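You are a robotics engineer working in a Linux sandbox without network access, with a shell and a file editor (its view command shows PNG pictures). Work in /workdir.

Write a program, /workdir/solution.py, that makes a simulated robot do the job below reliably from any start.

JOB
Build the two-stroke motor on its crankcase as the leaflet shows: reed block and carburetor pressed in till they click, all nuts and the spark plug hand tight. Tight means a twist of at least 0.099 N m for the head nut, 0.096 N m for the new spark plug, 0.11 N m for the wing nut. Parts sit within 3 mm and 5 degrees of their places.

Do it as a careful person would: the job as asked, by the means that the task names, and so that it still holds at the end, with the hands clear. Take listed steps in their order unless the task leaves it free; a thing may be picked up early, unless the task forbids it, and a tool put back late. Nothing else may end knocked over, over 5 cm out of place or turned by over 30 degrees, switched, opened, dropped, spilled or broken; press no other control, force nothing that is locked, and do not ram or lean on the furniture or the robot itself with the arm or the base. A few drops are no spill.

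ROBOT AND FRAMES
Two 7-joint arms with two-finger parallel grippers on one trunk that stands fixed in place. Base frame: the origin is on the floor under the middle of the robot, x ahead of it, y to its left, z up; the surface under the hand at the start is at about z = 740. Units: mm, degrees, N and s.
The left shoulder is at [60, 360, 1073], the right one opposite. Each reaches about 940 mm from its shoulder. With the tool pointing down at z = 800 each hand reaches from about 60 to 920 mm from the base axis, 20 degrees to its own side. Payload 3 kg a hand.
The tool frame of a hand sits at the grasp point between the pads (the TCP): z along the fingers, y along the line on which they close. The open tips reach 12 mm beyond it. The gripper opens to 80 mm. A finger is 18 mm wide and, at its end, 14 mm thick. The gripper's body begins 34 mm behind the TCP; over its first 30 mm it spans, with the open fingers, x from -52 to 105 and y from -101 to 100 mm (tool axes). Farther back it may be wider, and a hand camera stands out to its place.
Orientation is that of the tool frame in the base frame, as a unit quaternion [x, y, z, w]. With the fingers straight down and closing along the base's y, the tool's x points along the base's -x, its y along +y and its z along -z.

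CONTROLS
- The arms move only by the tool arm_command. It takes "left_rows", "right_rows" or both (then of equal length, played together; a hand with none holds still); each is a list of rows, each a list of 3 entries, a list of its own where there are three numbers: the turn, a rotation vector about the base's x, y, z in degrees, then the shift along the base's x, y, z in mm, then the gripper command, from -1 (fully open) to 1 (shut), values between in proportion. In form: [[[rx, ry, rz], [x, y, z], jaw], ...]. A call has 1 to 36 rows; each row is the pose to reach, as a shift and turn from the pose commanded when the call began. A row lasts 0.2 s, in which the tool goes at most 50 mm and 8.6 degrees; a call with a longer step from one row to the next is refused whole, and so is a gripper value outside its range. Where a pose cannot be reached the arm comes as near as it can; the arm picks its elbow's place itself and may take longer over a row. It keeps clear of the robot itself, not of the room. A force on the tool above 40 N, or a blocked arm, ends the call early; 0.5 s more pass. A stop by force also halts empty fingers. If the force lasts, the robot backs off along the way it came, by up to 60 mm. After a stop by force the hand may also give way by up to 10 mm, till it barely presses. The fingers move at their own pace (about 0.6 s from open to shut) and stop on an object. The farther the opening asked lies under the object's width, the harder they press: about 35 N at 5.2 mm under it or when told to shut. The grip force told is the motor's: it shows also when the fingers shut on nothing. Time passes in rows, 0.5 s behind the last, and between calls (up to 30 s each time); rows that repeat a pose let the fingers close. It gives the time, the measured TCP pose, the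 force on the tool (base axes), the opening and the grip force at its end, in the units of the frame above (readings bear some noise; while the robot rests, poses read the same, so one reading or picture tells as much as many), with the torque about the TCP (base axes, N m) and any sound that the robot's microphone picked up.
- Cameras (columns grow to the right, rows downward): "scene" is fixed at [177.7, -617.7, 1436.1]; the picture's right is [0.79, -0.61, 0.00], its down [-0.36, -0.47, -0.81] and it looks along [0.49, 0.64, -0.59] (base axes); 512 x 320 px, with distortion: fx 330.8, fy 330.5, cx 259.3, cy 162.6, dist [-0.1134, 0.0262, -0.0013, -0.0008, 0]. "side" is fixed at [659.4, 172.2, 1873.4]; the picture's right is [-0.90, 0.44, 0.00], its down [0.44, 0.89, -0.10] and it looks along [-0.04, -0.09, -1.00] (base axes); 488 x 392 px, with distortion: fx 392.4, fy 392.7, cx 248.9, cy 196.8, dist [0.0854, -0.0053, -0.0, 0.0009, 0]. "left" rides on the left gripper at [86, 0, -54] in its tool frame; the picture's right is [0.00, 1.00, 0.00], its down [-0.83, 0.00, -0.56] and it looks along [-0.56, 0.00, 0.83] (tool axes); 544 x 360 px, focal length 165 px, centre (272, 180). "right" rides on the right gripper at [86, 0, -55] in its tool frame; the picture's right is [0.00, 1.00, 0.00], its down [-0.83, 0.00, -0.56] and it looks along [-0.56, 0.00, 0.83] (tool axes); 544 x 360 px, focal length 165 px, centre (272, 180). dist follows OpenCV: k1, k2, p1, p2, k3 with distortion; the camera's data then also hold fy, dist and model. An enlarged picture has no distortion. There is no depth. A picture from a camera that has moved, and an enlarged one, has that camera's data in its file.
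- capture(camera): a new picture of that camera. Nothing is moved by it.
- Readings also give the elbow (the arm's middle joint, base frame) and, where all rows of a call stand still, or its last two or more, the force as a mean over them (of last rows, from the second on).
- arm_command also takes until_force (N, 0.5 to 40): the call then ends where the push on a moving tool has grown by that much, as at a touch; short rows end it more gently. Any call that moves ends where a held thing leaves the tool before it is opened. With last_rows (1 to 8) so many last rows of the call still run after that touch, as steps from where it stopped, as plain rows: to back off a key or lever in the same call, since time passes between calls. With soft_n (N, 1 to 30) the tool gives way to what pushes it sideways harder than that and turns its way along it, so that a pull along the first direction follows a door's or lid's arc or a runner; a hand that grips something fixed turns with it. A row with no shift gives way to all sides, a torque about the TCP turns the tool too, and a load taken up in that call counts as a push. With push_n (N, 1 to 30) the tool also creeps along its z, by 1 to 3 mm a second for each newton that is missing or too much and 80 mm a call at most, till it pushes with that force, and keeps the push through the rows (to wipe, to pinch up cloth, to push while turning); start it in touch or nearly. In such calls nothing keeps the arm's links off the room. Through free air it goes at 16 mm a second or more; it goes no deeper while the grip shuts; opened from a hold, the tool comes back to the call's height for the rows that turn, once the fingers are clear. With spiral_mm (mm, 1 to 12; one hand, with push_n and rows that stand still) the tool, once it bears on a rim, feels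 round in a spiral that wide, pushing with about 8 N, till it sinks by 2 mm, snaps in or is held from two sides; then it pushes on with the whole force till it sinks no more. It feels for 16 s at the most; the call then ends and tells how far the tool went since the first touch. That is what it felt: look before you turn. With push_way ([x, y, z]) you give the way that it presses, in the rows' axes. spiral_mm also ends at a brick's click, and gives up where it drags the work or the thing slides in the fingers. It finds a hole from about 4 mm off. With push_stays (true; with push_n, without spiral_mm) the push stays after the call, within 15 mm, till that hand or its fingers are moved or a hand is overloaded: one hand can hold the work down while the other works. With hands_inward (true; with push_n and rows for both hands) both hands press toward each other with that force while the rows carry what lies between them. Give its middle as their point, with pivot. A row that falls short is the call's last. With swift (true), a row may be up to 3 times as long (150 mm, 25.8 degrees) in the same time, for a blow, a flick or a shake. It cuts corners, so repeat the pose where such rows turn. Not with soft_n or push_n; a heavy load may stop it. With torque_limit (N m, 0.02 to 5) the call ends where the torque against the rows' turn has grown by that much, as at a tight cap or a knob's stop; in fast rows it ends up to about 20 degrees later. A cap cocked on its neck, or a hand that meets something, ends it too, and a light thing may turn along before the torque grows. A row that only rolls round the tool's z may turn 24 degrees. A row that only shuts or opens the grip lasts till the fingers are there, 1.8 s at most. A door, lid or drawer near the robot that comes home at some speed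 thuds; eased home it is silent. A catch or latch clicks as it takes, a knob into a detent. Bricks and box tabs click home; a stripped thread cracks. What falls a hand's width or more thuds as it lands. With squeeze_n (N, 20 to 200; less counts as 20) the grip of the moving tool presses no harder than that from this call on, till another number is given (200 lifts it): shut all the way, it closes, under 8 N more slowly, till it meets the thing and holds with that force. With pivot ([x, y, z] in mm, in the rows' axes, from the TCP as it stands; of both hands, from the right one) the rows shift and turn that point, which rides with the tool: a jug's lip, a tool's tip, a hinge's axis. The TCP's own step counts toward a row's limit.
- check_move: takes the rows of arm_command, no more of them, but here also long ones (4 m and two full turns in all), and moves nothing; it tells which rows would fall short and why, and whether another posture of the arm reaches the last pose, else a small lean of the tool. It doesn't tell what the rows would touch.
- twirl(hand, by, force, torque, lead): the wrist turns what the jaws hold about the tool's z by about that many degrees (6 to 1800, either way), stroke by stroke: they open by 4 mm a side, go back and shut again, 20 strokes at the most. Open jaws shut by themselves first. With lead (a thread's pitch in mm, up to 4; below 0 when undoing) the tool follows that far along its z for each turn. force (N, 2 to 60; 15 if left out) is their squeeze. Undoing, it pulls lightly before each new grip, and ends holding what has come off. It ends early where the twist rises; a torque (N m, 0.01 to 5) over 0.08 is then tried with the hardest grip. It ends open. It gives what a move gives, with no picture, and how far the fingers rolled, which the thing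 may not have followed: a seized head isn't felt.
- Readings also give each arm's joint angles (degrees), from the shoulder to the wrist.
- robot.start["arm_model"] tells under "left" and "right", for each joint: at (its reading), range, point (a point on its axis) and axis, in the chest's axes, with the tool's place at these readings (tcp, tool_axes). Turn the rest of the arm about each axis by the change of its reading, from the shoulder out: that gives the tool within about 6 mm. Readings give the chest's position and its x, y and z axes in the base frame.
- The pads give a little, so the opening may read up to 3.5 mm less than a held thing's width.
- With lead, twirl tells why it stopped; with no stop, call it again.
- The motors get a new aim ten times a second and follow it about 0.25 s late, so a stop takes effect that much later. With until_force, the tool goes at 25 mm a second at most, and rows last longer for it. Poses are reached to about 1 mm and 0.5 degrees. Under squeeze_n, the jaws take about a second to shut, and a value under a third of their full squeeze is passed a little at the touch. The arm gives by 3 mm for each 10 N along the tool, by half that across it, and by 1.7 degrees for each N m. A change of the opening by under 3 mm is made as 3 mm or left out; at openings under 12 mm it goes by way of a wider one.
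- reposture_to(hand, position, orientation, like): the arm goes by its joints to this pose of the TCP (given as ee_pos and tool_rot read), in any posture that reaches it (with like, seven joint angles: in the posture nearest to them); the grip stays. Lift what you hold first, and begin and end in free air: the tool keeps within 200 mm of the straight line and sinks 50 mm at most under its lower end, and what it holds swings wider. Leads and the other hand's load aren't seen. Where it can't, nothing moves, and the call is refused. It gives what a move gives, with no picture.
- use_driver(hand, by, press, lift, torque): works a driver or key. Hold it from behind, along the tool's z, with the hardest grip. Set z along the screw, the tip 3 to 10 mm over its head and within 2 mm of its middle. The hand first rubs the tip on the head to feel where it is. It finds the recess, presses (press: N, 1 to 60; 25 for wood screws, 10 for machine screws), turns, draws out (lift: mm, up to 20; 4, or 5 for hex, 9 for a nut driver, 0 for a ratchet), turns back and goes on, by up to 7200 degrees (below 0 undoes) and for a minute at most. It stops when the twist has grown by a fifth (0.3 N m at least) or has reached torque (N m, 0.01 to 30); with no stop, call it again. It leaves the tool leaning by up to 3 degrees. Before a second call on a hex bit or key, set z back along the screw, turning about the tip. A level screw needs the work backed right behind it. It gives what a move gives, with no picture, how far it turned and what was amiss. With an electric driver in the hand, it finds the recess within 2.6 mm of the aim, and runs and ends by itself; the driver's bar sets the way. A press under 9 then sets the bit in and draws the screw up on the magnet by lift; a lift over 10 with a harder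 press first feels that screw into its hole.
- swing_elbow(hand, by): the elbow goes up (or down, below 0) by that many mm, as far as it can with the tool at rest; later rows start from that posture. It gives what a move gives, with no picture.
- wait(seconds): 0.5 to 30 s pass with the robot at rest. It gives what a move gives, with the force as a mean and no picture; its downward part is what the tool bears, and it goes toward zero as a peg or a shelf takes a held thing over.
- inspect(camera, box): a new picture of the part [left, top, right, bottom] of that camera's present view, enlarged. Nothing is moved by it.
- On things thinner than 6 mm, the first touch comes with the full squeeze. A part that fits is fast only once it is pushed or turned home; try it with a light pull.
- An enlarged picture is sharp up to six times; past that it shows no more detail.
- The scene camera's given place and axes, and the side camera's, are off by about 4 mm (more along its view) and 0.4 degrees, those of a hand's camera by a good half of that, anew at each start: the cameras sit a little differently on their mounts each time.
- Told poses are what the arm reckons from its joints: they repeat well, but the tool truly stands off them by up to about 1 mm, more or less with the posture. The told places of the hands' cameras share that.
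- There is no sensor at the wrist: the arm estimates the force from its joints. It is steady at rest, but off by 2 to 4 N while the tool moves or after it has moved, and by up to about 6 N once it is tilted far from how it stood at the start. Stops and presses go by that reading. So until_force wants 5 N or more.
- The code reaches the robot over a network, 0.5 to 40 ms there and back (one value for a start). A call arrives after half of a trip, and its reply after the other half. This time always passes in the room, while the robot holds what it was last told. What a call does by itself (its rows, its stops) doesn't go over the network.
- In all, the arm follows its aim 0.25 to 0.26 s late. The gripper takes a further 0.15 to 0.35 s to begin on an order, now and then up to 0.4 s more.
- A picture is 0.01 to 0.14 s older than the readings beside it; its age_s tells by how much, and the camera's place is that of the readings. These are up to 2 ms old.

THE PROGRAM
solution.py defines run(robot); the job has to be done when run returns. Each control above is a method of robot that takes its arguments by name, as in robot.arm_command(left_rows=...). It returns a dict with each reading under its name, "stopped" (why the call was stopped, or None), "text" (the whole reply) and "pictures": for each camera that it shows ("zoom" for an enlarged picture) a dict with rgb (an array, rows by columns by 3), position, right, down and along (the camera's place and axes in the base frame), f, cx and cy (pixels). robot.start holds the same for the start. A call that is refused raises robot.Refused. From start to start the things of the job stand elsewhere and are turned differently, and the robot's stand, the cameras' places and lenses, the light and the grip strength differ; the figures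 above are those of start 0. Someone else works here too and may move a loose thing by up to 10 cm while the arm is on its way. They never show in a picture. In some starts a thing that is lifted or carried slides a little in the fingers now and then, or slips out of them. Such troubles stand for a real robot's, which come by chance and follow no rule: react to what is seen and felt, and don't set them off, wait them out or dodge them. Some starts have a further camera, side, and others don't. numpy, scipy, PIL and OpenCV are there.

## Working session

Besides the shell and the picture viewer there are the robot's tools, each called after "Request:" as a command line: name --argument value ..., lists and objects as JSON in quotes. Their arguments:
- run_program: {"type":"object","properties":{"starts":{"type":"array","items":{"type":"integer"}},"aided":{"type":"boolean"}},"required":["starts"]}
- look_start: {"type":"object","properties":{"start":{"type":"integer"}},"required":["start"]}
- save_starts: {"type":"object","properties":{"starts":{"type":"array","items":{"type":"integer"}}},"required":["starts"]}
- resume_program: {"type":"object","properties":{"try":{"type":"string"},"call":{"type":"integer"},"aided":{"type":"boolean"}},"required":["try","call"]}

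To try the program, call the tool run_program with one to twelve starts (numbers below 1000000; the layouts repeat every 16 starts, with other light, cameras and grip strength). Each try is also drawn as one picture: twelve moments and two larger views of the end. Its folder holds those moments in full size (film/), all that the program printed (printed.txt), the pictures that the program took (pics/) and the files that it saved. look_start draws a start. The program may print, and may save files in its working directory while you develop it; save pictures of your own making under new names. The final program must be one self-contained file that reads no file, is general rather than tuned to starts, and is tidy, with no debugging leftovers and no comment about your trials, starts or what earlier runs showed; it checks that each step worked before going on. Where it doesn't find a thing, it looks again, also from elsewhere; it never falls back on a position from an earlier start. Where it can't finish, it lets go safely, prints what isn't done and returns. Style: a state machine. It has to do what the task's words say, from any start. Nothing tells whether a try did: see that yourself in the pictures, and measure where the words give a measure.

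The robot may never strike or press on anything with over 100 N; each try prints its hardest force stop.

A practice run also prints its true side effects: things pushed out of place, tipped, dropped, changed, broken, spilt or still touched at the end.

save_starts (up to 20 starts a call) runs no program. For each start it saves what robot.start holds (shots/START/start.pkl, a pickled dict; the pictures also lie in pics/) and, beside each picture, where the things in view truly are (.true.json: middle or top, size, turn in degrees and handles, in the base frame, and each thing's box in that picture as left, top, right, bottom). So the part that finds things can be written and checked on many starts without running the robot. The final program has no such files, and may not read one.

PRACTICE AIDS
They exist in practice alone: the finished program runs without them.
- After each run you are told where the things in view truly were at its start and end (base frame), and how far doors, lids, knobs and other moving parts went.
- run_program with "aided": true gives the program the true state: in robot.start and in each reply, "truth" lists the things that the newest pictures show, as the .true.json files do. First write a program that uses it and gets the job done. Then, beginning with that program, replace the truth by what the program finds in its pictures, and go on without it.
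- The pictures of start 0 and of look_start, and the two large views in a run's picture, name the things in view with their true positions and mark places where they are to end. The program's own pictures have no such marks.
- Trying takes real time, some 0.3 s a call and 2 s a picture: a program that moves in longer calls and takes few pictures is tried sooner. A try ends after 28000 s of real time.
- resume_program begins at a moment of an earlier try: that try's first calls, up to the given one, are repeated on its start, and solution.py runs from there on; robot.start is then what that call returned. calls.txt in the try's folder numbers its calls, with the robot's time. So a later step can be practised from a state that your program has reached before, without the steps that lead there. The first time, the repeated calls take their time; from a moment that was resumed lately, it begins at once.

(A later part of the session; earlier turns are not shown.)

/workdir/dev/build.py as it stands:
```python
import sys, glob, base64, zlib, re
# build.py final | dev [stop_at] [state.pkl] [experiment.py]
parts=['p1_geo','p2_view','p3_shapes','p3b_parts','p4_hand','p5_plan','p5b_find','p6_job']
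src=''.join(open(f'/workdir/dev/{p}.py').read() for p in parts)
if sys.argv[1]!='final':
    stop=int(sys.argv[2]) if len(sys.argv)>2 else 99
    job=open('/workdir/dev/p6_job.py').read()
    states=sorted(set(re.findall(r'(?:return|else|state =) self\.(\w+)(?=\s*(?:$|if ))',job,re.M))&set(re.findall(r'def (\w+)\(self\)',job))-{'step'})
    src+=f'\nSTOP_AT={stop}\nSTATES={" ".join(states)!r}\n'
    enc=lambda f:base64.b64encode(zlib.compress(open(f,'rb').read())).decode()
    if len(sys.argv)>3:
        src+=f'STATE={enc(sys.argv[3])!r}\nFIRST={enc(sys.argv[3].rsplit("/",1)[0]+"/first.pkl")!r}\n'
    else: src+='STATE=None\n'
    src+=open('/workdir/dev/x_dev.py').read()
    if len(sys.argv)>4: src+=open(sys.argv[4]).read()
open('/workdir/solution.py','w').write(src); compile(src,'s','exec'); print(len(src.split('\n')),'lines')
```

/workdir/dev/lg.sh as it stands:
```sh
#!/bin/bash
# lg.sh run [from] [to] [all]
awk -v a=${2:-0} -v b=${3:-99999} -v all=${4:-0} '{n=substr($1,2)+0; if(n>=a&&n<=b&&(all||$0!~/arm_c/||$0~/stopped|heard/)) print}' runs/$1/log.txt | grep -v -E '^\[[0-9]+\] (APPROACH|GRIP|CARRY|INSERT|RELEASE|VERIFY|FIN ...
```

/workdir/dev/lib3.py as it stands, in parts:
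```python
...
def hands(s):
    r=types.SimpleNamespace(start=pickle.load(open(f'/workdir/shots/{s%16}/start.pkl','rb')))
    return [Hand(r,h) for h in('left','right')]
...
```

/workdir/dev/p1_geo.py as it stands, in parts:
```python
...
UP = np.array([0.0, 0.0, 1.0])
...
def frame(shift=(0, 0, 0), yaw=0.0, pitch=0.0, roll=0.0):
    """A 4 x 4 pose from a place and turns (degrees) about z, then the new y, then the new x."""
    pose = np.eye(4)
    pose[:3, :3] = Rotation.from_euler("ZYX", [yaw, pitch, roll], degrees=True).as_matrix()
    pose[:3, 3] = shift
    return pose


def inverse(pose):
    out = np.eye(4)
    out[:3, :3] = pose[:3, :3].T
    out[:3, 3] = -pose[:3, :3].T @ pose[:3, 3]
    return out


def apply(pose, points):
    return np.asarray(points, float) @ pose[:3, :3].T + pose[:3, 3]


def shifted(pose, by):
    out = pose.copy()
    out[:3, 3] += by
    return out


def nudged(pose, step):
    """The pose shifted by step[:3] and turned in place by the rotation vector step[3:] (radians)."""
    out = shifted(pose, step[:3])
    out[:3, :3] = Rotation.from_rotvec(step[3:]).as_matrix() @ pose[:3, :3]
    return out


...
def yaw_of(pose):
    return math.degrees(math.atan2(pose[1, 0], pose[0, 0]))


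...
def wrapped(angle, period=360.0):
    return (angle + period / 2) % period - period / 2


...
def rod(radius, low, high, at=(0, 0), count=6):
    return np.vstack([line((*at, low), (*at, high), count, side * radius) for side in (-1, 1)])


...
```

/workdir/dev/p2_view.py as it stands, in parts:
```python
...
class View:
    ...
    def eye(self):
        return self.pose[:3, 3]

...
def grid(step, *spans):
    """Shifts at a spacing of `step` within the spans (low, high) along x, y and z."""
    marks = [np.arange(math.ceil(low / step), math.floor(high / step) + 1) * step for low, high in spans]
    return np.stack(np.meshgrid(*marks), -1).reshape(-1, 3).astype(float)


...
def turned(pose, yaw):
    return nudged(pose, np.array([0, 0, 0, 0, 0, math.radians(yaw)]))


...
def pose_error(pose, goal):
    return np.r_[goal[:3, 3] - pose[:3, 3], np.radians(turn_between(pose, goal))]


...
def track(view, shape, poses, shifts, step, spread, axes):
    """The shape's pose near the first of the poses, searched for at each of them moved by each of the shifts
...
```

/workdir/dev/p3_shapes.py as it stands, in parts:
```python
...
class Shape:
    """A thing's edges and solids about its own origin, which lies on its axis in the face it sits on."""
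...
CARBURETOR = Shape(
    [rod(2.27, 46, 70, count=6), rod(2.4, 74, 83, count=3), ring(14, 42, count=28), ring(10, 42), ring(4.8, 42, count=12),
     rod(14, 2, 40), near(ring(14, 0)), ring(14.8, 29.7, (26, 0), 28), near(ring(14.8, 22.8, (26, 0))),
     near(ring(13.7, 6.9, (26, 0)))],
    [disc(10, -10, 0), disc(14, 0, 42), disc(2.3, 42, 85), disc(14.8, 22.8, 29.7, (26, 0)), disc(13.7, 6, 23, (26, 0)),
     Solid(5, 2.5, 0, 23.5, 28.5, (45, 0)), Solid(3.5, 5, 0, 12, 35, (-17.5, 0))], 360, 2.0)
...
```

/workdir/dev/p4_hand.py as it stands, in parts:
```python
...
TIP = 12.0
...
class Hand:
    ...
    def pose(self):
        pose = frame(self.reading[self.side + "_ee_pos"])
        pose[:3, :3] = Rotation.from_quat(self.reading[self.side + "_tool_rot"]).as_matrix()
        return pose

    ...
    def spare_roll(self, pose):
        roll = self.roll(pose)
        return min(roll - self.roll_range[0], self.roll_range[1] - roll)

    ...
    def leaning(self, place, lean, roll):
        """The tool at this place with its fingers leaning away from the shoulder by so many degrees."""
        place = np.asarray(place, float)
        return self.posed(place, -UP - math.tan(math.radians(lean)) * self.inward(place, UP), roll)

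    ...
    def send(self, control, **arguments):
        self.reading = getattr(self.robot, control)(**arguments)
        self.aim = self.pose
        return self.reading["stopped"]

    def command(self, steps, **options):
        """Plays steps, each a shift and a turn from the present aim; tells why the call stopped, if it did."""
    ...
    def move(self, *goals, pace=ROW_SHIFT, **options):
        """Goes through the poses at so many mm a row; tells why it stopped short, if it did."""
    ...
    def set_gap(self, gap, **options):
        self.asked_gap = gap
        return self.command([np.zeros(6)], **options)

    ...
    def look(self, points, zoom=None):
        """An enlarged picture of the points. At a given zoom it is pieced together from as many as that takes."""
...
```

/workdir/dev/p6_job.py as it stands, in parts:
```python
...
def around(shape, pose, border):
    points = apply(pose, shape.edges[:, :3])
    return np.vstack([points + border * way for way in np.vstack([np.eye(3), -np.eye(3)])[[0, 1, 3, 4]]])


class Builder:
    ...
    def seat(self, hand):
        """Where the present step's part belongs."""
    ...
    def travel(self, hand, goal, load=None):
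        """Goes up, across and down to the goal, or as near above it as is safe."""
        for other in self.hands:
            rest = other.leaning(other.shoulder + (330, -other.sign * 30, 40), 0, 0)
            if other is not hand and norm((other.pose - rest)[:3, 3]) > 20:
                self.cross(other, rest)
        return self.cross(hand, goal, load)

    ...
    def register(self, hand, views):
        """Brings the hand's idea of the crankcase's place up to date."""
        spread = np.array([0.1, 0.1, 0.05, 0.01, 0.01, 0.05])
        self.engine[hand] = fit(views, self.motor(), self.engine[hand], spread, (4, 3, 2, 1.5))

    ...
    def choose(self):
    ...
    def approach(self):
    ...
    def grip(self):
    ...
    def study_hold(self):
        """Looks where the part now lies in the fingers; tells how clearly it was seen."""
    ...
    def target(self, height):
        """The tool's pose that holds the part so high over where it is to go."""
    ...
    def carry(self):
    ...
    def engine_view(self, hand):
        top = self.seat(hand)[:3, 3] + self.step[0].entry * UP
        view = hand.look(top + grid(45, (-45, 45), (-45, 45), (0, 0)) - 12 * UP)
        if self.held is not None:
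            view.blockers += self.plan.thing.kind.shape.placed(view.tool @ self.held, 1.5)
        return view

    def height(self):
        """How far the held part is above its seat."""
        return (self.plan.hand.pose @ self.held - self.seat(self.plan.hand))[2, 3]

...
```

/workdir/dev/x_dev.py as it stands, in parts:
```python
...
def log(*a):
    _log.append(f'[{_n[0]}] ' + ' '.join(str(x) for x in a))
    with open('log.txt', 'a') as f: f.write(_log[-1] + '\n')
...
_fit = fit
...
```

View /tmp/a.png

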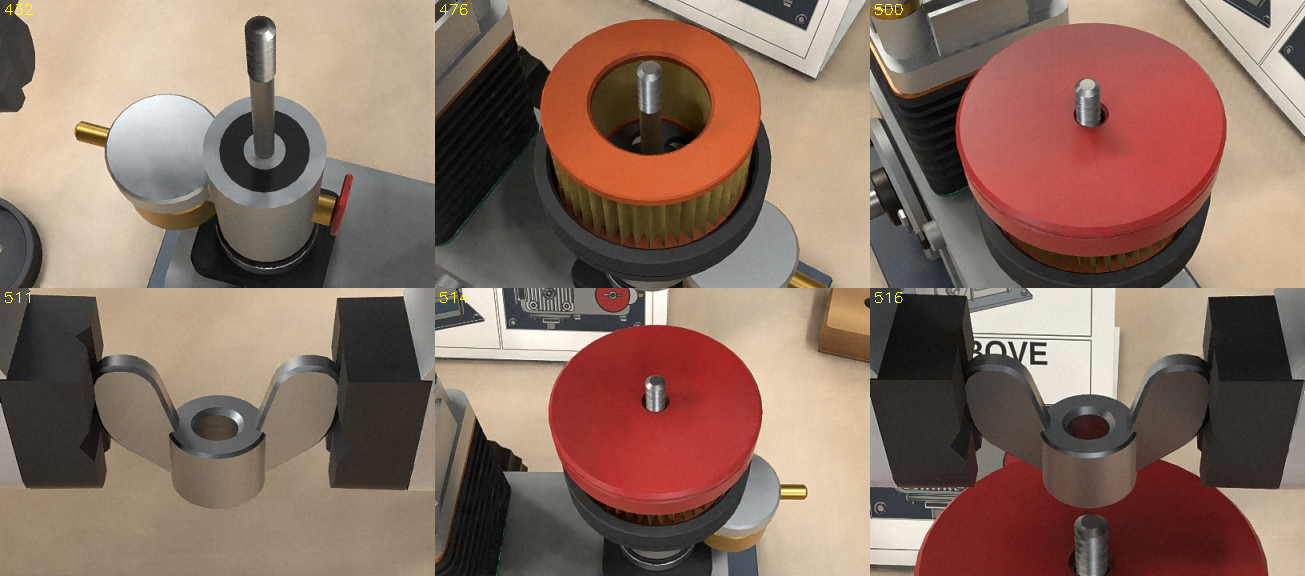

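```bash
cd /workdir; ls runs/019_start0 | grep state | tr '\n' ' '; cat > dev/e1.py <<'EOF'
def tr(self,*names):
    t=self.hands[0].robot.truth or []
    if isinstance(t,dict): t=t['things']
    log('TRUTH',[(x['name'],{k:v for k,v in x.items() if k in('centre','middle','turn','turned','yaw','top')}) for x in t if any(n in x['name'] for n in names)])
def EXPERIMENT(self):
    self.choose(); self.approach(); self.grip(); self.carry()
    plan=self.plan; hand=plan.hand; kind=plan.thing.kind
    self.register(hand, [self.engine_view(hand)])
    hand.move(self.target(kind.entry + 8), pace=12); self.study_hold()
    log(str(hand.robot.truth)[:600])
    hand.move(self.target(kind.entry + 2), pace=3)
    for h in np.arange(10,3.4,-0.7):
        hand.command([pose_error(hand.aim,self.target(h))]*3)
        log('h',round(self.height(),2),(hand.pose-self.target(0))[:2,3])
        if 'pop' in hand.reading['text']: break
    self.engine_view(hand)
    tr(self,'wing','carb','reed')
    return None
EOF
python dev/build.py dev 99 runs/019_start0/state_500.pkl dev/e1.py
```

```text
state_368.pkl state_384.pkl state_409.pkl state_432.pkl state_454.pkl state_476.pkl state_500.pkl 1555 lines
```

Request:
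resume_program --try "019_start0" --call 500 --aided true

```text
start 0: the program ran to its end; ended at 1489 s after 26 calls; force stops 0; side effects: ts wing is still touched; picture: runs/020_start0/film.png
truly, at the start (base frame, mm): base gasket middle [676.0, 365.0, 761.0], turned -98.0 degrees; finned cylinder middle [785.0, 240.0, 766.0], turned -101.0 degrees; head gasket middle [659.0, 246.0, 761.0], turned -98.0 degrees; cylinder head middle [776.0, 393.0, 754.0], turned -99.0 degrees; head washer middle [607.0, 390.0, 760.0], turned -98.0 degrees; head washer middle [599.0, 340.0, 760.0], turned -98.0 degrees; head washer middle [592.0, 291.0, 760.0], turned -98.0 degrees; head washer middle [585.0, 241.0, 760.0], turned -98.0 degrees; filter dish middle [754.0, -153.0, 745.0], turned -104.0 degrees; pleated filter middle [804.0, -238.0, 754.0], turned -108.0 degrees; filter cover middle [721.0, -350.0, 745.0], turned -101.0 degrees; head nut middle [603.0, -137.0, 746.0], turned -53.0 degrees; head nut middle [674.0, -187.0, 746.0], turned -42.0 degrees; head nut middle [648.0, -97.0, 746.0], turned -31.0 degrees; head nut middle [614.0, -288.0, 746.0], turned -33.0 degrees; new spark plug middle [929.0, -164.0, 789.0], turned -106.0 degrees
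truly, at the end (base frame, mm): base gasket middle [735.0, 80.0, 821.0], turned -90.0 degrees; finned cylinder middle [735.0, 88.0, 848.0], turned -90.0 degrees; head gasket middle [735.0, 80.0, 874.0], turned -90.0 degrees; cylinder head middle [735.0, 80.0, 889.0], turned -90.0 degrees; head washer middle [755.0, 107.0, 901.0], turned 6.0 degrees; head washer middle [715.0, 53.0, 901.0], turned 22.0 degrees; head washer middle [715.0, 108.0, 901.0], turned -24.0 degrees; head washer middle [755.0, 54.0, 901.0], turned -39.0 degrees; filter dish middle [736.0, -21.0, 889.0], turned -134.0 degrees; pleated filter middle [736.0, -21.0, 900.0], turned -93.0 degrees; filter cover middle [735.0, -21.0, 912.0], turned -42.0 degrees; head nut middle [755.0, 53.0, 909.0], turned -38.0 degrees; head nut middle [755.0, 107.0, 909.0], turned -2.0 degrees; head nut middle [715.0, 107.0, 909.0], turned 33.0 degrees; head nut middle [715.0, 53.0, 909.0], turned -90.0 degrees; new spark plug middle [735.0, 80.0, 926.0], turned -135.0 degrees
```

```bash
cd /workdir; W=700 dev/lg.sh 020_start0 515 999 1 | grep -v fit
```

```text
[516] arm_c r 3 [735.8, -21.6, 949.9] F [-0.4, -0.3, 0.0] M [-0.18, 0.2, -0.04] gap 29.8 35.1 t 1479.5 
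[517] NOTE held [0.2 -0.22 16.26] slid [0.02 -0.05 0. ] [0.15 0.12 0.2 ] 0.49
[517] [{'name': 'finned cylinder', 'centre': [735.0, 88.0, 848.0], 'size': [94.0, 58.0, 52.0], 'yaw': -90.0, 'tilt': 0, 'foot_top_z': [822.0, 874.0]}, {'name': 'cylinder head', 'centre': [735.0, 80.0, 889.0], 'size': [78.0, 58.0, 28.0], 'yaw': -90.0, 'tilt': 0, 'foot_top_z': [875.0, 903.0]}, {'name': 'head washer', 'centre': [755.0, 107.0, 901.0], 'size': [14.0, 14.0, 4.0], 'yaw': 6.0, 'tilt': 0, 'foot_top_z': [899.0, 903.0]}, {'name': 'head washer', 'centre': [715.0, 108.0, 901.0], 'size': [14.0, 14.0, 4.0], 'yaw': -24.0, 'tilt': 0, 'foot_top_z': [899.0, 903.0]}, {'name': 'head washer', 'centre': [
[518] arm_c r 3 [735.6, -21.5, 943.1] F [-0.3, -1.0, 0.5] M [-0.13, 0.2, -0.06] gap 29.8 34.7 t 1481.0 
[519] arm_c r 3 [735.7, -21.8, 942.2] F [-0.5, -0.8, 0.5] M [-0.06, 0.03, -0.13] gap 29.8 34.3 t 1482.2 
[519] h 9.97 [0.14 -0.47]
[520] arm_c r 3 [735.4, -21.1, 941.4] F [0.0, -1.0, -0.4] M [-0.13, 0.24, -0.03] gap 29.8 34.7 t 1483.3 
[520] h 9.17 [-0.16 0.23]
[521] arm_c r 3 [735.5, -21.3, 940.5] F [-0.1, -0.9, 0.2] M [-0.16, 0.24, -0.02] gap 29.8 34.8 t 1484.4 
[521] h 8.27 [-0.06 0.03]
[522] arm_c r 3 [735.5, -21.3, 940.5] F [0.0, -0.9, 0.0] M [-0.15, 0.25, -0.02] gap 29.8 34.9 t 1485.6 
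[522] h 8.27 [-0.06 0.03]
[523] arm_c r 3 [735.3, -21.5, 939.0] F [-0.8, -1.0, 0.2] M [-0.2, 0.28, 0.02] gap 29.8 35.3 t 1486.7 
[523] h 6.77 [-0.26 -0.17]
[524] arm_c r 3 [735.2, -21.5, 938.8] F [-0.7, -0.8, 0.2] M [-0.13, 0.3, -0.04] gap 29.8 34.9 t 1487.9 
[524] h 6.57 [-0.36 -0.17]
[525] arm_c r 3 [735.3, -21.5, 937.5] F [-0.5, -1.2, -0.1] M [-0.17, 0.23, -0.05] gap 29.8 35.1 t 1489.0 heard: pop
[525] h 5.27 [-0.26 -0.17]
[526] TRUTH [('reed block', {'centre': [735.0, -22.0, 821.0], 'yaw': 90.0})]
[526] END 35
```

```bash
cd /workdir; cat > dev/e0.py <<'EOF'
def tr(self,*names):
    t=self.hands[0].robot.truth or []
    log('TRUTH',*[(x['name'],x['centre'],x['yaw'],x['tilt'],x['foot_top_z']) for x in t if any(n in x['name'] for n in names)])
EOF
cat dev/e0.py >> dev/x_dev.py
cat > dev/e1.py <<'EOF'
def EXPERIMENT(self):
    self.choose(); self.approach(); self.grip(); self.carry()
    plan=self.plan; hand=plan.hand; kind=plan.thing.kind
    self.register(hand, [self.engine_view(hand)])
    hand.move(self.target(kind.entry + 8), pace=12); self.study_hold()
    hand.move(self.target(kind.entry + 2), pace=3)
    hand.move(self.target(7), pace=1)
    log('h',self.height())
    hand.set_gap(38)
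    self.engine_view(hand)
    tr(self,'wing','carb','reed','cover')
    hand.move(shifted(hand.aim,-2*UP),pace=1)
    for i in range(6):
        stop = hand.send("twirl", hand=hand.side, by=400, force=6, torque=0.14, lead=0.8)
        self.engine_view(hand)
        tr(self,'wing','carb','reed','cover')
        if stop: break
    return None
EOF
python dev/build.py dev 99 runs/019_start0/state_500.pkl dev/e1.py
```

```text
1558 lines
```

Request:
resume_program --try "019_start0" --call 500 --aided true

```text
start 0: the program ran to its end; ended at 1490 s after 24 calls; force stops 0; side effects: ts wing is still touched; picture: runs/021_start0/film.png
truly, at the start (base frame, mm): base gasket middle [676.0, 365.0, 761.0], turned -98.0 degrees; finned cylinder middle [785.0, 240.0, 766.0], turned -101.0 degrees; head gasket middle [659.0, 246.0, 761.0], turned -98.0 degrees; cylinder head middle [776.0, 393.0, 754.0], turned -99.0 degrees; head washer middle [607.0, 390.0, 760.0], turned -98.0 degrees; head washer middle [599.0, 340.0, 760.0], turned -98.0 degrees; head washer middle [592.0, 291.0, 760.0], turned -98.0 degrees; head washer middle [585.0, 241.0, 760.0], turned -98.0 degrees; filter dish middle [754.0, -153.0, 745.0], turned -104.0 degrees; pleated filter middle [804.0, -238.0, 754.0], turned -108.0 degrees; filter cover middle [721.0, -350.0, 745.0], turned -101.0 degrees; head nut middle [603.0, -137.0, 746.0], turned -53.0 degrees; head nut middle [674.0, -187.0, 746.0], turned -42.0 degrees; head nut middle [648.0, -97.0, 746.0], turned -31.0 degrees; head nut middle [614.0, -288.0, 746.0], turned -33.0 degrees; new spark plug middle [929.0, -164.0, 789.0], turned -106.0 degrees
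truly, at the end (base frame, mm): finned cylinder middle [735.0, 88.0, 848.0], turned -90.0 degrees; head gasket middle [735.0, 80.0, 874.0], turned -90.0 degrees; cylinder head middle [735.0, 80.0, 889.0], turned -90.0 degrees; head washer middle [755.0, 107.0, 901.0], turned 6.0 degrees; head washer middle [715.0, 53.0, 901.0], turned 22.0 degrees; head washer middle [755.0, 54.0, 901.0], turned -39.0 degrees; filter dish middle [736.0, -21.0, 889.0], turned -136.0 degrees; pleated filter middle [736.0, -21.0, 900.0], turned -95.0 degrees; filter cover middle [735.0, -21.0, 912.0], turned -44.0 degrees; head nut middle [755.0, 53.0, 909.0], turned -38.0 degrees; head nut middle [755.0, 107.0, 909.0], turned -2.0 degrees; head nut middle [715.0, 107.0, 909.0], turned 33.0 degrees; head nut middle [715.0, 53.0, 909.0], turned -90.0 degrees; new spark plug middle [735.0, 80.0, 926.0], turned -135.0 degrees; reed block middle [735.0, -22.0, 821.0], turned 89.0 degrees; small carburetor middle [734.0, -36.0, 879.0], turned -92.0 degrees
```

```bash
cd /workdir; W=300 dev/lg.sh 021_start0 518 999 1 | grep -v fit
```

```text
[518] arm_c r 2 [735.3, -21.4, 943.6] F [0.5, -1.9, 1.3] M [-0.15, -0.02, 0.02] gap 29.8 34.7 t 1481.7 
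[519] arm_c r 5 [735.3, -21.3, 940.6] F [-0.5, -1.6, 1.8] M [-0.06, 0.16, -0.13] gap 29.8 34.8 t 1483.2 
[519] h 8.00913242358854
[520] arm_c r 1 [735.2, -21.2, 939.5] F [-0.6, -1.6, 0.8] M [-0.2, -0.02, -0.09] gap 37.8 0.0 t 1484.3 
[521] TRUTH ('filter cover', [735.0, -21.0, 912.0], -42.0, 0, [907.0, 917.0]) ('reed block', [735.0, -22.0, 821.0], 90.0, 0, [800.0, 841.0]) ('small carburetor', [735.0, -36.0, 879.0], -90.0, 0, [831.0, 927.0])
[522] arm_c r 2 [735.1, -21.3, 937.4] F [-0.7, -1.4, 1.1] M [-0.06, -0.07, 0.06] gap 37.8 0.2 t 1485.4 
[523] twirl r 0 {'by': 400, 'force': 6, 'torque': 0.14, 'lead': 0.8} [734.9, -21.3, 937.3] F [0.0, -1.1, 0.6] M [-0.09, 0.01, 0.17] gap 30.1 20.9 t 1490.3 heard: pop fingers rolled: 60.0 strokes: 1 stopped: it has come off its thread and is still held
[524] TRUTH ('filter cover', [735.0, -21.0, 912.0], -44.0, 0, [907.0, 917.0]) ('reed block', [735.0, -22.0, 821.0], 89.0, 0, [800.0, 841.0]) ('small carburetor', [734.0, -36.0, 879.0], -92.0, 0, [831.0, 927.0]) ('wing nut', [735.0, -21.0, 931.0], -150.0, 0, [922.0, 940.0])
[524] END 35
```

```bash
cd /workdir; cat > dev/e1.py <<'EOF'
def EXPERIMENT(self):
    hand=self.hands[1]; E=self.engine[hand]
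    top=apply(E,(102,0,21+74+12))
    goal=frame(top,0)@frame(pitch=180)@frame(yaw=90)
    if hand.spare_roll(goal)<40: goal=goal@frame(yaw=180)
    hand.asked_gap=20; self.travel(hand,shifted(goal,30*UP)); hand.move(goal,pace=5)
    def still(n=4,**k):
        hand.command([np.zeros(6)]*n,**k)
    def repress():
        hand.set_gap(20); hand.move(shifted(goal,14*UP),pace=5); hand.set_gap(0)
        hand.move(shifted(hand.aim,-8*UP),pace=.7,until_force=28); hand.move(shifted(goal,16*UP),pace=5); hand.set_gap(20); hand.move(goal,pace=5)
    for name,way in (('x',(.5,0,0,0,0,0)),('y',(0,-.5,0,0,0,0)),('z',(0,0,.7,0,0,0))):
        log('TEST',name); still(); hand.set_gap(0); still()
        for i in range(9):
            if 'pop' in hand.reading['text']: break
            aim=nudged(hand.aim,np.array(way,float)); hand.command([np.array(way,float)]*4)
        repress()
    hand.look(around(CARBURETOR,E@frame((102,0,21)),10)); tr(self,'carb','reed')
    return None
EOF
python dev/build.py dev 99 runs/019_start0/state_432.pkl dev/e1.py
```

```text
1559 lines
```

Request:
resume_program --try "019_start0" --call 432 --aided true

```text
start 0: the program ran to its end; ended at 1438 s after 47 calls; force stops 0; side effects: none; picture: runs/022_start0/film.png
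truly, at the start (base frame, mm): base gasket middle [676.0, 365.0, 761.0], turned -98.0 degrees; finned cylinder middle [785.0, 240.0, 766.0], turned -101.0 degrees; head gasket middle [659.0, 246.0, 761.0], turned -98.0 degrees; cylinder head middle [776.0, 393.0, 754.0], turned -99.0 degrees; head washer middle [607.0, 390.0, 760.0], turned -98.0 degrees; head washer middle [599.0, 340.0, 760.0], turned -98.0 degrees; head washer middle [592.0, 291.0, 760.0], turned -98.0 degrees; head washer middle [585.0, 241.0, 760.0], turned -98.0 degrees; filter dish middle [754.0, -153.0, 745.0], turned -104.0 degrees; pleated filter middle [804.0, -238.0, 754.0], turned -108.0 degrees; filter cover middle [721.0, -350.0, 745.0], turned -101.0 degrees; head nut middle [603.0, -137.0, 746.0], turned -53.0 degrees; head nut middle [674.0, -187.0, 746.0], turned -42.0 degrees; head nut middle [648.0, -97.0, 746.0], turned -31.0 degrees; head nut middle [614.0, -288.0, 746.0], turned -33.0 degrees; new spark plug middle [929.0, -164.0, 789.0], turned -106.0 degrees
truly, at the end (base frame, mm): base gasket middle [735.0, 80.0, 821.0], turned -90.0 degrees; finned cylinder middle [735.0, 88.0, 848.0], turned -90.0 degrees; head gasket middle [735.0, 80.0, 874.0], turned -90.0 degrees; cylinder head middle [735.0, 80.0, 889.0], turned -90.0 degrees; head washer middle [755.0, 107.0, 901.0], turned 6.0 degrees; head washer middle [715.0, 53.0, 901.0], turned 22.0 degrees; head washer middle [715.0, 108.0, 901.0], turned -24.0 degrees; head washer middle [755.0, 54.0, 901.0], turned -39.0 degrees; filter dish middle [754.0, -153.0, 745.0], turned -104.0 degrees; pleated filter middle [804.0, -238.0, 754.0], turned -108.0 degrees; filter cover middle [721.0, -350.0, 745.0], turned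 -101.0 degrees; head nut middle [755.0, 53.0, 909.0], turned -38.0 degrees; head nut middle [755.0, 107.0, 909.0], turned -2.0 degrees; head nut middle [715.0, 107.0, 909.0], turned 33.0 degrees; head nut middle [715.0, 53.0, 909.0], turned -90.0 degrees; new spark plug middle [735.0, 80.0, 926.0], turned -135.0 degrees
```

```bash
cd /workdir; W=200 dev/lg.sh 022_start0 433 999 1 | grep -v fit | sed -E 's/ t [0-9.]+//; s/arm_c r//; s/: the force on.*//; s/wrist force[^:]*:/mean/'
```

```text
[434]  16 [735.3, -20.8, 955.8] F [-0.4, -1.2, 0.1] M [0.05, 0.0, 0.04] gap 19.5 0.0 
[435]  6 [735.2, -21.8, 926.6] F [0.3, -0.4, 0.9] M [-0.2, 0.22, -0.01] gap 19.5 0.2 
[435] TEST x
[436]  4 [735.2, -21.8, 926.2] F [0.3, -0.3, 0.8] M [-0.2, 0.22, -0.01] gap 19.5 0.0 
[437]  1 [735.1, -21.9, 926.2] F [-0.7, -0.9, 1.0] M [-0.23, 0.2, 0.01] gap 3.8 35.0 
[438]  4 [735.1, -21.9, 926.2] F [-0.7, -1.0, 1.1] M [-0.22, 0.19, 0.0] gap 3.8 35.8 
[439]  4 [735.1, -21.9, 926.2] F [-0.8, -1.0, 1.1] M [-0.22, 0.2, 0.01] gap 3.8 34.4 
[440]  4 [736.5, -21.6, 926.1] F [-0.4, -0.6, 0.5] M [-0.07, 0.11, -0.02] gap 3.8 34.5 heard: pop
[441]  1 [736.5, -21.9, 926.1] F [0.6, -0.5, 0.9] M [-0.17, 0.15, 0.13] gap 19.8 0.1 heard: snap
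[442]  3 [735.5, -21.3, 939.9] F [-0.2, -0.8, -0.7] M [0.01, 0.1, 0.02] gap 19.8 0.0 
[443]  1 [735.5, -21.4, 939.8] F [-0.3, -0.8, -0.6] M [-0.01, 0.09, 0.04] gap 0.0 27.3 
[444]  12 {'until_force': 28} [736.2, -21.2, 938.7] F [-3.0, -2.1, 9.2] M [-0.18, 0.06, 0.06] gap 0.0 26.7 
[445]  1 [735.1, -21.3, 938.6] F [2.2, 0.1, 3.9] M [-0.16, 0.15, 0.08] gap 0.0 27.1 
[446]  1 [735.0, -21.4, 938.5] F [-0.3, 0.1, -0.6] M [-0.15, 0.14, 0.12] gap 19.8 0.1 
[447]  3 [734.7, -22.2, 922.7] F [-0.2, -2.1, 1.0] M [0.2, -0.18, -0.01] gap 19.8 0.0 
[447] TEST y
[448]  4 [734.8, -22.0, 922.8] F [-0.1, -2.1, 0.8] M [0.21, -0.16, 0.0] gap 19.8 0.1 
[449]  1 [735.3, -22.1, 922.5] F [2.0, -2.1, 0.7] M [0.24, -0.24, 0.1] gap 4.2 35.5 
[450]  4 [735.3, -22.1, 922.5] F [2.3, -2.2, 0.8] M [0.23, -0.25, 0.09] gap 4.2 35.2 
[451]  4 [735.3, -22.0, 922.5] F [2.3, -2.4, 0.8] M [0.24, -0.26, 0.09] gap 4.2 35.0 
[452]  4 [734.6, -22.5, 922.6] F [0.2, -2.0, 0.6] M [0.3, -0.12, 0.06] gap 4.2 35.3 heard: pop
[453]  1 [734.6, -22.5, 922.6] F [-0.1, -2.7, 0.5] M [0.23, -0.08, 0.06] gap 20.2 0.1 heard: snap
[454]  4 [734.8, -21.4, 940.6] F [-0.3, -2.0, -1.3] M [-0.03, 0.19, -0.06] gap 20.2 0.0 
[455]  1 [734.8, -21.3, 940.5] F [-0.4, -2.0, -1.3] M [-0.02, 0.18, -0.06] gap 0.0 26.8 
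[456]  12 {'until_force': 28} [735.0, -21.2, 938.6] F [-3.6, -3.0, 8.8] M [0.01, 0.01, -0.06] gap 0.0 26.7 
[457]  1 [735.2, -21.3, 938.7] F [-3.4, -1.4, 4.7] M [0.05, 0.07, -0.09] gap 0.0 26.2 
[458]  1 [735.1, -21.4, 938.6] F [-0.7, -1.2, -0.4] M [-0.02, 0.0, -0.12] gap 19.8 0.1 
[459]  3 [735.2, -21.4, 922.5] F [0.2, -1.0, 2.1] M [-0.08, -0.05, 0.08] gap 19.8 0.0 
[459] TEST z
[460]  4 [735.3, -21.3, 922.6] F [0.2, -1.0, 2.0] M [-0.09, -0.04, 0.08] gap 19.8 0.0 
[461]  1 [734.9, -21.3, 922.7] F [-2.3, 0.3, 1.9] M [-0.11, -0.09, 0.1] gap 3.8 35.2 
[462]  4 [734.9, -21.3, 922.7] F [-2.3, 0.4, 1.8] M [-0.11, -0.07, 0.09] gap 3.8 35.5 
[463]  4 [734.9, -21.3, 922.7] F [-2.2, 0.8, 1.7] M [-0.1, -0.09, 0.11] gap 3.8 35.1 
[464]  4 [734.9, -21.3, 922.7] F [-2.2, 0.7, 1.6] M [-0.09, -0.1, 0.11] gap 3.8 34.7 
[465]  4 [734.9, -21.4, 922.7] F [-2.0, 1.1, -0.2] M [-0.07, -0.11, 0.1] gap 3.8 35.5 
[466]  4 [734.9, -21.4, 922.7] F [-1.6, 1.4, -2.1] M [-0.07, -0.13, 0.11] gap 3.8 35.2 
[467]  4 [734.8, -21.4, 922.7] F [-1.5, 1.4, -2.1] M [-0.05, -0.13, 0.1] gap 3.8 35.5 
[468]  4 [734.8, -21.4, 922.7] F [-1.1, 1.7, -3.7] M [-0.05, -0.13, 0.12] gap 3.8 34.6 
[469]  4 [734.8, -21.4, 922.7] F [-0.5, 2.0, -5.2] M [-0.04, -0.15, 0.1] gap 3.8 35.1 
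[470]  4 [734.8, -21.5, 922.7] F [0.0, 2.4, -6.6] M [-0.03, -0.16, 0.1] gap 3.8 35.2 
[471]  4 [734.8, -21.5, 922.7] F [0.0, 2.2, -6.8] M [-0.03, -0.14, 0.11] gap 3.8 35.3 
[472]  1 [734.9, -21.5, 922.9] F [0.2, -0.8, 1.7] M [-0.06, -0.05, 0.05] gap 19.8 0.1 
[473]  4 [735.8, -22.3, 946.3] F [-0.9, -1.9, -0.2] M [0.0, -0.08, 0.05] gap 19.8 0.0 
[474]  1 [735.8, -22.3, 946.3] F [-0.9, -1.8, -0.3] M [-0.02, -0.08, 0.06] gap 0.0 26.9 
[475]  12 {'until_force': 28} [735.8, -22.2, 938.8] F [-1.0, -0.7, 1.3] M [-0.03, -0.03, 0.02] gap 0.0 26.5 
[476]  1 [735.1, -20.9, 941.9] F [-0.7, 0.4, 0.0] M [-0.1, 0.0, -0.01] gap 0.0 26.8 
[477]  1 [735.0, -21.0, 941.4] F [-0.6, 0.1, -0.1] M [-0.12, 0.13, 0.0] gap 19.8 0.0 
[478]  4 [735.9, -21.6, 925.8] F [0.3, -1.1, 0.8] M [-0.04, 0.27, -0.01] gap 19.8 0.0 
[479] TRUTH ('reed block', [735.0, -22.0, 821.0], 90.0, 0, [800.0, 841.0])
[479] END 78
```

```bash
cd /workdir; cat > dev/e1.py <<'EOF'
def EXPERIMENT(self):
    self.choose(); self.approach(); self.grip(); self.carry()
    plan=self.plan; hand=plan.hand; kind=plan.thing.kind
    self.register(hand, [self.engine_view(hand)])
    hand.move(self.target(kind.entry + 8), pace=12); self.study_hold()
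    hand.move(self.target(kind.entry + 2), pace=3)
    hand.move(self.target(7), pace=1)
    nut=shifted(hand.pose@self.held,-2*UP); self.held=None
    hand.set_gap(44)
    def see():
        view=hand.look(around(kind.shape,nut,5))
        p,c=track(view,kind.shape,[turned(nut,y) for y in (0,-8,8,-16,16)],grid(0.5,(-1,1),(-1,1),(-3,3)),0.5,np.array([1,1,3,.5,.5,10]),np.eye(4))
        log('nut in tool',(inverse(view.tool)@p)[:3,3],'h',(p-self.seat(hand))[:3,3],'yaw',round(yaw_of(p),1),round(c,2)); return p
    nut=see()
    centre=np.r_[nut[:2,3],self.seat(hand)[2,3]+6+TIP]
    def at(yaw): return frame(centre,yaw)@frame(pitch=180)
    # the driving edges lie 42 deg off the tool's x
    cand=[yaw_of(nut)+k*180-25 for k in range(2)]
    y0=max(cand,key=lambda y:min(hand.spare_roll(at(y)),hand.spare_roll(at(y-200)),hand.spare_roll(at(y-100))))
    log('rolls',hand.roll(at(y0)),hand.roll(at(y0-200)))
    hand.move(at(y0))
    def roll(by,pace,**k):
        n=math.ceil(abs(by)/pace)
        return hand.command([np.array([0,0,0,0,0,math.radians(by*(i+1)/n)]) for i in range(n)],**k)
    for i in range(16):
        hand.set_gap(16)
        stop=roll(-90,8,torque_limit=0.06) or roll(-110 if i==0 else -100,8,torque_limit=0.06)
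        if stop or 'pop' in hand.reading['text']: break
        hand.set_gap(44)
        if i in(0,1,5):
            nut=turned(nut,wrapped(math.degrees(math.atan2(-hand.pose[1,0],-hand.pose[0,0]))+35-yaw_of(nut),180)); nut=see(); tr(self,'wing','carb','reed')
        roll(95,24); roll(95,24)
    hand.command([np.zeros(6)]*4)
    hand.set_gap(44); hand.command([np.zeros(6)]*4)
    nut=turned(nut,wrapped(math.degrees(math.atan2(-hand.pose[1,0],-hand.pose[0,0]))+35-yaw_of(nut),180)); nut=see(); tr(self,'wing','carb','reed')
    return None
EOF
python dev/build.py dev 99 runs/019_start0/state_500.pkl dev/e1.py
```

```text
1576 lines
```

Request:
resume_program --try "019_start0" --call 500 --aided true

```text
start 0: the program ran to its end; ended at 1492 s after 28 calls; force stops 0; side effects: none; picture: runs/023_start0/film.png
truly, at the start (base frame, mm): base gasket middle [676.0, 365.0, 761.0], turned -98.0 degrees; finned cylinder middle [785.0, 240.0, 766.0], turned -101.0 degrees; head gasket middle [659.0, 246.0, 761.0], turned -98.0 degrees; cylinder head middle [776.0, 393.0, 754.0], turned -99.0 degrees; head washer middle [607.0, 390.0, 760.0], turned -98.0 degrees; head washer middle [599.0, 340.0, 760.0], turned -98.0 degrees; head washer middle [592.0, 291.0, 760.0], turned -98.0 degrees; head washer middle [585.0, 241.0, 760.0], turned -98.0 degrees; filter dish middle [754.0, -153.0, 745.0], turned -104.0 degrees; pleated filter middle [804.0, -238.0, 754.0], turned -108.0 degrees; filter cover middle [721.0, -350.0, 745.0], turned -101.0 degrees; head nut middle [603.0, -137.0, 746.0], turned -53.0 degrees; head nut middle [674.0, -187.0, 746.0], turned -42.0 degrees; head nut middle [648.0, -97.0, 746.0], turned -31.0 degrees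; head nut middle [614.0, -288.0, 746.0], turned -33.0 degrees; new spark plug middle [929.0, -164.0, 789.0], turned -106.0 degrees
truly, at the end (base frame, mm): finned cylinder middle [735.0, 88.0, 848.0], turned -90.0 degrees; head gasket middle [735.0, 80.0, 874.0], turned -90.0 degrees; cylinder head middle [735.0, 80.0, 889.0], turned -90.0 degrees; head washer middle [755.0, 107.0, 901.0], turned 6.0 degrees; head washer middle [755.0, 54.0, 901.0], turned -39.0 degrees; filter dish middle [736.0, -21.0, 889.0], turned -134.0 degrees; pleated filter middle [736.0, -21.0, 900.0], turned -93.0 degrees; filter cover middle [735.0, -21.0, 912.0], turned -42.0 degrees; head nut middle [755.0, 53.0, 909.0], turned -38.0 degrees; head nut middle [755.0, 107.0, 909.0], turned -2.0 degrees; head nut middle [715.0, 107.0, 909.0], turned 33.0 degrees; head nut middle [715.0, 53.0, 909.0], turned -90.0 degrees; new spark plug middle [735.0, 80.0, 926.0], turned -135.0 degrees; reed block middle [735.0, -22.0, 821.0], turned 90.0 degrees; small carburetor middle [735.0, -36.0, 879.0], turned -90.0 degrees; wing nut middle [735.0, -22.0, 931.0], turned -90.0 degrees
```

```bash
cd /workdir; W=230 dev/lg.sh 023_start0 519 999 1 | grep -v fit | sed -E 's/ t [0-9.]+//; s/arm_c r//; s/: the force on.*//; s/.torque_limit.: //' | head -70
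```

```text
[519]  4 [733.6, -21.4, 941.0] F [-0.3, -2.8, 3.5] M [0.02, 0.12, -0.22] gap 29.8 35.0 
[520]  1 [733.2, -21.3, 939.7] F [1.1, -1.9, 0.7] M [0.06, 0.35, -0.04] gap 43.8 0.0 
[521] nut in tool [-1.24 -1.31 18.8 ] h [-0.2 -0.34 5. ] yaw -90.6 0.5
[521] rolls -37.742511044034444 -197.74251104403447
[522]  9 [735.5, -22.0, 934.2] F [-0.6, -1.0, 0.5] M [0.06, -0.01, -0.19] gap 43.8 0.1 
[523]  1 [735.4, -22.0, 934.1] F [-0.6, -0.9, 0.8] M [0.09, 0.01, -0.16] gap 15.7 0.0 
[524]  12 {0.06} [735.5, -22.9, 934.2] F [0.3, -0.5, 0.7] M [-0.14, 0.11, 0.07] gap 15.7 0.0 stopped in row 2 (right hand): the torque grew by the amount asked
[525]  4 [735.5, -23.0, 934.2] F [0.3, -0.7, 0.5] M [-0.13, 0.08, 0.03] gap 15.7 0.1 
[526]  1 [735.5, -23.0, 934.2] F [0.3, -0.7, 0.5] M [-0.14, 0.07, 0.03] gap 43.8 0.0 
[527]  4 [735.6, -23.0, 934.1] F [0.3, -0.7, 0.5] M [-0.12, 0.07, 0.03] gap 43.8 0.0 
[528] nut in tool [0.23 0.71 13.01] h [-0.02 -1.22 5.2 ] yaw -90.1 0.44
[528] TRUTH ('reed block', [735.0, -22.0, 821.0], 90.0, 0, [800.0, 841.0]) ('small carburetor', [735.0, -36.0, 879.0], -90.0, 0, [831.0, 927.0]) ('wing nut', [735.0, -22.0, 931.0], -90.0, 0, [922.0, 940.0])
[528] END 45
```

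```bash
cd /workdir; cat > dev/e1.py <<'EOF'
def EXPERIMENT(self):
    hand=self.hands[1]; E=self.engine[hand]
    top=apply(E,(102,0,21+74+12))
    goal=hand.leaning(top,0,30)
    hand.asked_gap=20; self.travel(hand,shifted(goal,30*UP)); hand.move(goal,pace=5)
    def still(n=4,**k):
        hand.command([np.zeros(6)]*n,**k)
    def roll(by,pace,**k):
        n=math.ceil(abs(by)/pace)
        return hand.command([np.array([0,0,0,0,0,math.radians(by*(i+1)/n)]) for i in range(n)],**k)
    carb=E@frame((102,0,21))
    for by in (-3,-3,-10,-30,-45,-45,-45,45,90,45,-45,-45):
        roll(by,8); r=hand.reading
        x=''
        if abs(by)>=45:
            v=hand.look(apply(carb,[(a,b,c) for a in(-8,8) for b in(-8,8) for c in(68,88)]))
            p=_fit([v],Shape([rod(2.4,74,83,count=8)],[],0,1),carb,np.array([2,2,.01,.01,.01,.01]),(8,5,3,2),axes=np.eye(4))
            x=round(float(((p-carb)[:3,3]@v.tool[:3,1])),2)
        log('R',by,r['right_ee_pos'],r['right_joint angles'],r['right_moment'][2],x)
    for name,way in (('x',(.6,0,0,0,0,0)),('y',(0,-.6,0,0,0,0))):
        hand.move(goal)
        log('TEST',name); still(); hand.set_gap(0); 
        hand.command([np.array([0,0,-1.5*i,0,0,0]) for i in (1,2,3,4,4,4)]); A=nudged(goal,np.array([0,0,-6,0,0,0]))
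        for i in range(9):
            if 'pop' in hand.reading['text']: break
            hand.command([np.array(way,float)]*4)
        hand.set_gap(20)
    return None
EOF
python dev/build.py dev 99 runs/019_start0/state_432.pkl dev/e1.py
```

```text
1568 lines
```

Request:
resume_program --try "019_start0" --call 432 --aided true

```text
start 0: the program ran to its end; ended at 1440 s after 52 calls; force stops 0; side effects: none; picture: runs/024_start0/film.png
truly, at the start (base frame, mm): base gasket middle [676.0, 365.0, 761.0], turned -98.0 degrees; finned cylinder middle [785.0, 240.0, 766.0], turned -101.0 degrees; head gasket middle [659.0, 246.0, 761.0], turned -98.0 degrees; cylinder head middle [776.0, 393.0, 754.0], turned -99.0 degrees; head washer middle [607.0, 390.0, 760.0], turned -98.0 degrees; head washer middle [599.0, 340.0, 760.0], turned -98.0 degrees; head washer middle [592.0, 291.0, 760.0], turned -98.0 degrees; head washer middle [585.0, 241.0, 760.0], turned -98.0 degrees; filter dish middle [754.0, -153.0, 745.0], turned -104.0 degrees; pleated filter middle [804.0, -238.0, 754.0], turned -108.0 degrees; filter cover middle [721.0, -350.0, 745.0], turned -101.0 degrees; head nut middle [603.0, -137.0, 746.0], turned -53.0 degrees; head nut middle [674.0, -187.0, 746.0], turned -42.0 degrees; head nut middle [648.0, -97.0, 746.0], turned -31.0 degrees; head nut middle [614.0, -288.0, 746.0], turned -33.0 degrees; new spark plug middle [929.0, -164.0, 789.0], turned -106.0 degrees
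truly, at the end (base frame, mm): base gasket middle [735.0, 80.0, 821.0], turned -90.0 degrees; finned cylinder middle [735.0, 88.0, 848.0], turned -90.0 degrees; head gasket middle [735.0, 80.0, 874.0], turned -90.0 degrees; cylinder head middle [735.0, 80.0, 889.0], turned -90.0 degrees; head washer middle [715.0, 53.0, 901.0], turned 22.0 degrees; head washer middle [715.0, 108.0, 901.0], turned -24.0 degrees; head washer middle [755.0, 54.0, 901.0], turned -39.0 degrees; filter dish middle [754.0, -153.0, 745.0], turned -104.0 degrees; pleated filter middle [804.0, -238.0, 754.0], turned -108.0 degrees; filter cover middle [721.0, -350.0, 745.0], turned -101.0 degrees; head nut middle [755.0, 53.0, 909.0], turned -38.0 degrees; head nut middle [755.0, 107.0, 909.0], turned -2.0 degrees; head nut middle [715.0, 107.0, 909.0], turned 33.0 degrees; head nut middle [715.0, 53.0, 909.0], turned -90.0 degrees; new spark plug middle [735.0, 80.0, 926.0], turned -135.0 degrees; reed block middle [735.0, -21.0, 820.0], turned 91.0 degrees
```

```bash
cd /workdir; grep ' R ' runs/024_start0/log.txt; n=$(grep 'TEST x' runs/024_start0/log.txt | sed -E 's/\[([0-9]+).*/\1/'); W=200 dev/lg.sh 024_start0 $n 999 1 | grep -v fit | sed -E 's/ t [0-9.]+//; s/arm_c r//; s/: the force on.*//'
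```

```text
[437] R -3 [735.7, -21.6, 926.7] [32.9, 47.2, -9.4, 69.4, 7.5, 64.0, 29.3] 0.1 
[438] R -3 [735.8, -21.9, 925.6] [33.2, 47.3, -9.9, 69.4, 7.9, 63.9, 32.1] -0.19 
[439] R -10 [735.5, -21.2, 926.9] [34.3, 47.2, -11.5, 69.5, 9.2, 64.0, 41.6] 0.04 
[440] R -30 [735.0, -21.0, 926.0] [37.4, 47.8, -16.1, 69.5, 13.0, 64.3, 69.9] -0.05 
[442] R -45 [735.6, -21.7, 926.3] [41.6, 49.2, -22.9, 69.0, 18.9, 65.4, 112.4] 0.11 -0.32
[444] R -45 [735.6, -21.7, 926.4] [65.5, 83.7, -90.0, 64.9, 84.4, 92.7, 118.7] -0.02 -0.09
[446] R -45 [735.6, -21.7, 926.4] [65.6, 83.7, -90.0, 64.9, 84.4, 92.7, 118.7] -0.03 -0.16
[448] R 45 [735.7, -21.6, 926.0] [65.5, 82.5, -88.2, 64.9, 82.5, 91.6, 73.6] -0.01 -0.08
[450] R 90 [735.3, -21.7, 926.2] [65.5, 81.3, -86.5, 65.1, 80.8, 90.6, -16.2] -0.12 -0.57
[452] R 45 [735.4, -21.6, 926.1] [65.6, 81.1, -86.2, 65.2, 80.4, 90.3, -61.1] -0.05 0.14
[454] R -45 [735.3, -21.9, 925.6] [65.7, 81.3, -86.5, 65.3, 80.6, 90.3, -16.2] 0.06 0.05
[456] R -45 [735.5, -21.8, 926.0] [65.7, 82.7, -88.4, 65.1, 82.4, 91.4, 28.8] -0.02 0.02
[457]  4 [734.8, -21.0, 925.9] F [0.3, -1.8, -0.8] M [0.09, 0.18, -0.06] gap 19.5 0.0 
[457] TEST x
[458]  4 [734.7, -21.2, 925.8] F [0.4, -1.8, -0.7] M [0.08, 0.18, -0.08] gap 19.5 0.0 
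[459]  1 [734.7, -21.4, 925.9] F [0.1, -2.7, -0.3] M [0.12, 0.19, -0.06] gap 3.8 34.9 
[460]  6 [734.8, -21.3, 925.8] F [-1.6, -3.1, 9.7] M [0.12, 0.29, -0.06] gap 3.8 34.9 
[461]  4 [734.9, -21.3, 925.8] F [-4.8, -5.2, 10.2] M [0.14, 0.24, -0.01] gap 3.8 35.1 
[462]  4 [735.0, -21.4, 925.8] F [-7.6, -5.0, 10.4] M [0.15, 0.23, -0.02] gap 3.8 34.7 
[463]  4 [735.0, -21.4, 925.8] F [-7.2, -4.8, 10.4] M [0.15, 0.25, 0.0] gap 3.8 35.1 
[464]  4 [735.1, -21.4, 925.8] F [-12.8, -6.3, 11.0] M [0.12, 0.24, -0.01] gap 3.8 34.6 
[465]  4 [735.1, -21.4, 925.8] F [-12.9, -6.4, 11.0] M [0.11, 0.24, -0.01] gap 3.8 34.8 
[466]  4 [735.2, -21.4, 925.8] F [-15.2, -5.9, 11.3] M [0.12, 0.26, -0.02] gap 3.8 35.2 
[467]  4 [735.3, -21.3, 925.8] F [-18.0, -7.9, 11.6] M [0.12, 0.28, -0.03] gap 3.8 35.5 
[468]  4 [735.3, -21.3, 925.9] F [-17.8, -7.9, 11.6] M [0.11, 0.29, -0.05] gap 3.8 34.5 
[469]  4 [735.5, -21.3, 925.9] F [-20.2, -7.5, 11.8] M [0.12, 0.32, -0.02] gap 3.8 34.9 
[470]  1 [735.3, -21.2, 925.9] F [0.4, -1.7, -0.7] M [0.13, 0.11, -0.06] gap 19.8 0.2 
[471]  1 [739.0, -21.6, 920.2] F [-0.9, -1.3, 0.2] M [-0.31, -0.05, -0.05] gap 19.8 0.1 
[471] TEST y
[472]  4 [739.0, -21.3, 920.6] F [-1.0, -1.1, 0.1] M [-0.35, -0.07, -0.03] gap 19.8 0.0 
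[473]  1 [738.9, -21.3, 920.6] F [-0.9, -1.2, 0.1] M [-0.35, -0.07, 0.0] gap 3.8 34.8 
[474]  6 [739.0, -21.3, 920.5] F [-2.2, -1.6, 10.6] M [-0.38, 0.09, 0.0] gap 3.8 35.2 
[475]  4 [739.1, -21.3, 920.5] F [-2.1, -1.7, 10.6] M [-0.36, 0.08, -0.01] gap 3.8 35.4 
[476]  4 [739.1, -21.5, 920.5] F [-1.7, 0.2, 10.6] M [-0.27, 0.09, -0.05] gap 3.8 35.1 
[477]  4 [739.1, -21.5, 920.5] F [-1.4, 0.3, 10.6] M [-0.27, 0.11, -0.05] gap 3.8 35.4 
[478]  4 [739.1, -21.6, 920.6] F [1.2, 2.4, 10.3] M [-0.27, 0.1, -0.12] gap 3.8 35.1 
[479]  4 [739.2, -21.6, 920.6] F [-0.7, 3.0, 10.5] M [-0.25, 0.1, -0.13] gap 3.8 35.3 
[480]  4 [739.2, -21.6, 920.6] F [-0.4, 3.2, 10.4] M [-0.27, 0.13, -0.12] gap 3.8 34.5 
[481]  4 [739.2, -21.6, 920.6] F [1.9, 5.2, 10.0] M [-0.26, 0.1, -0.13] gap 3.8 35.0 
[482]  4 [739.2, -21.6, 920.6] F [2.1, 5.0, 10.0] M [-0.26, 0.09, -0.13] gap 3.8 34.8 
[483]  4 [739.3, -21.7, 920.6] F [2.7, 7.6, 9.8] M [-0.28, 0.1, -0.14] gap 3.8 35.4 
[484]  1 [739.2, -21.3, 920.5] F [-0.3, -1.1, 0.3] M [-0.25, 0.0, -0.08] gap 19.8 0.0 
[484] END 85
```

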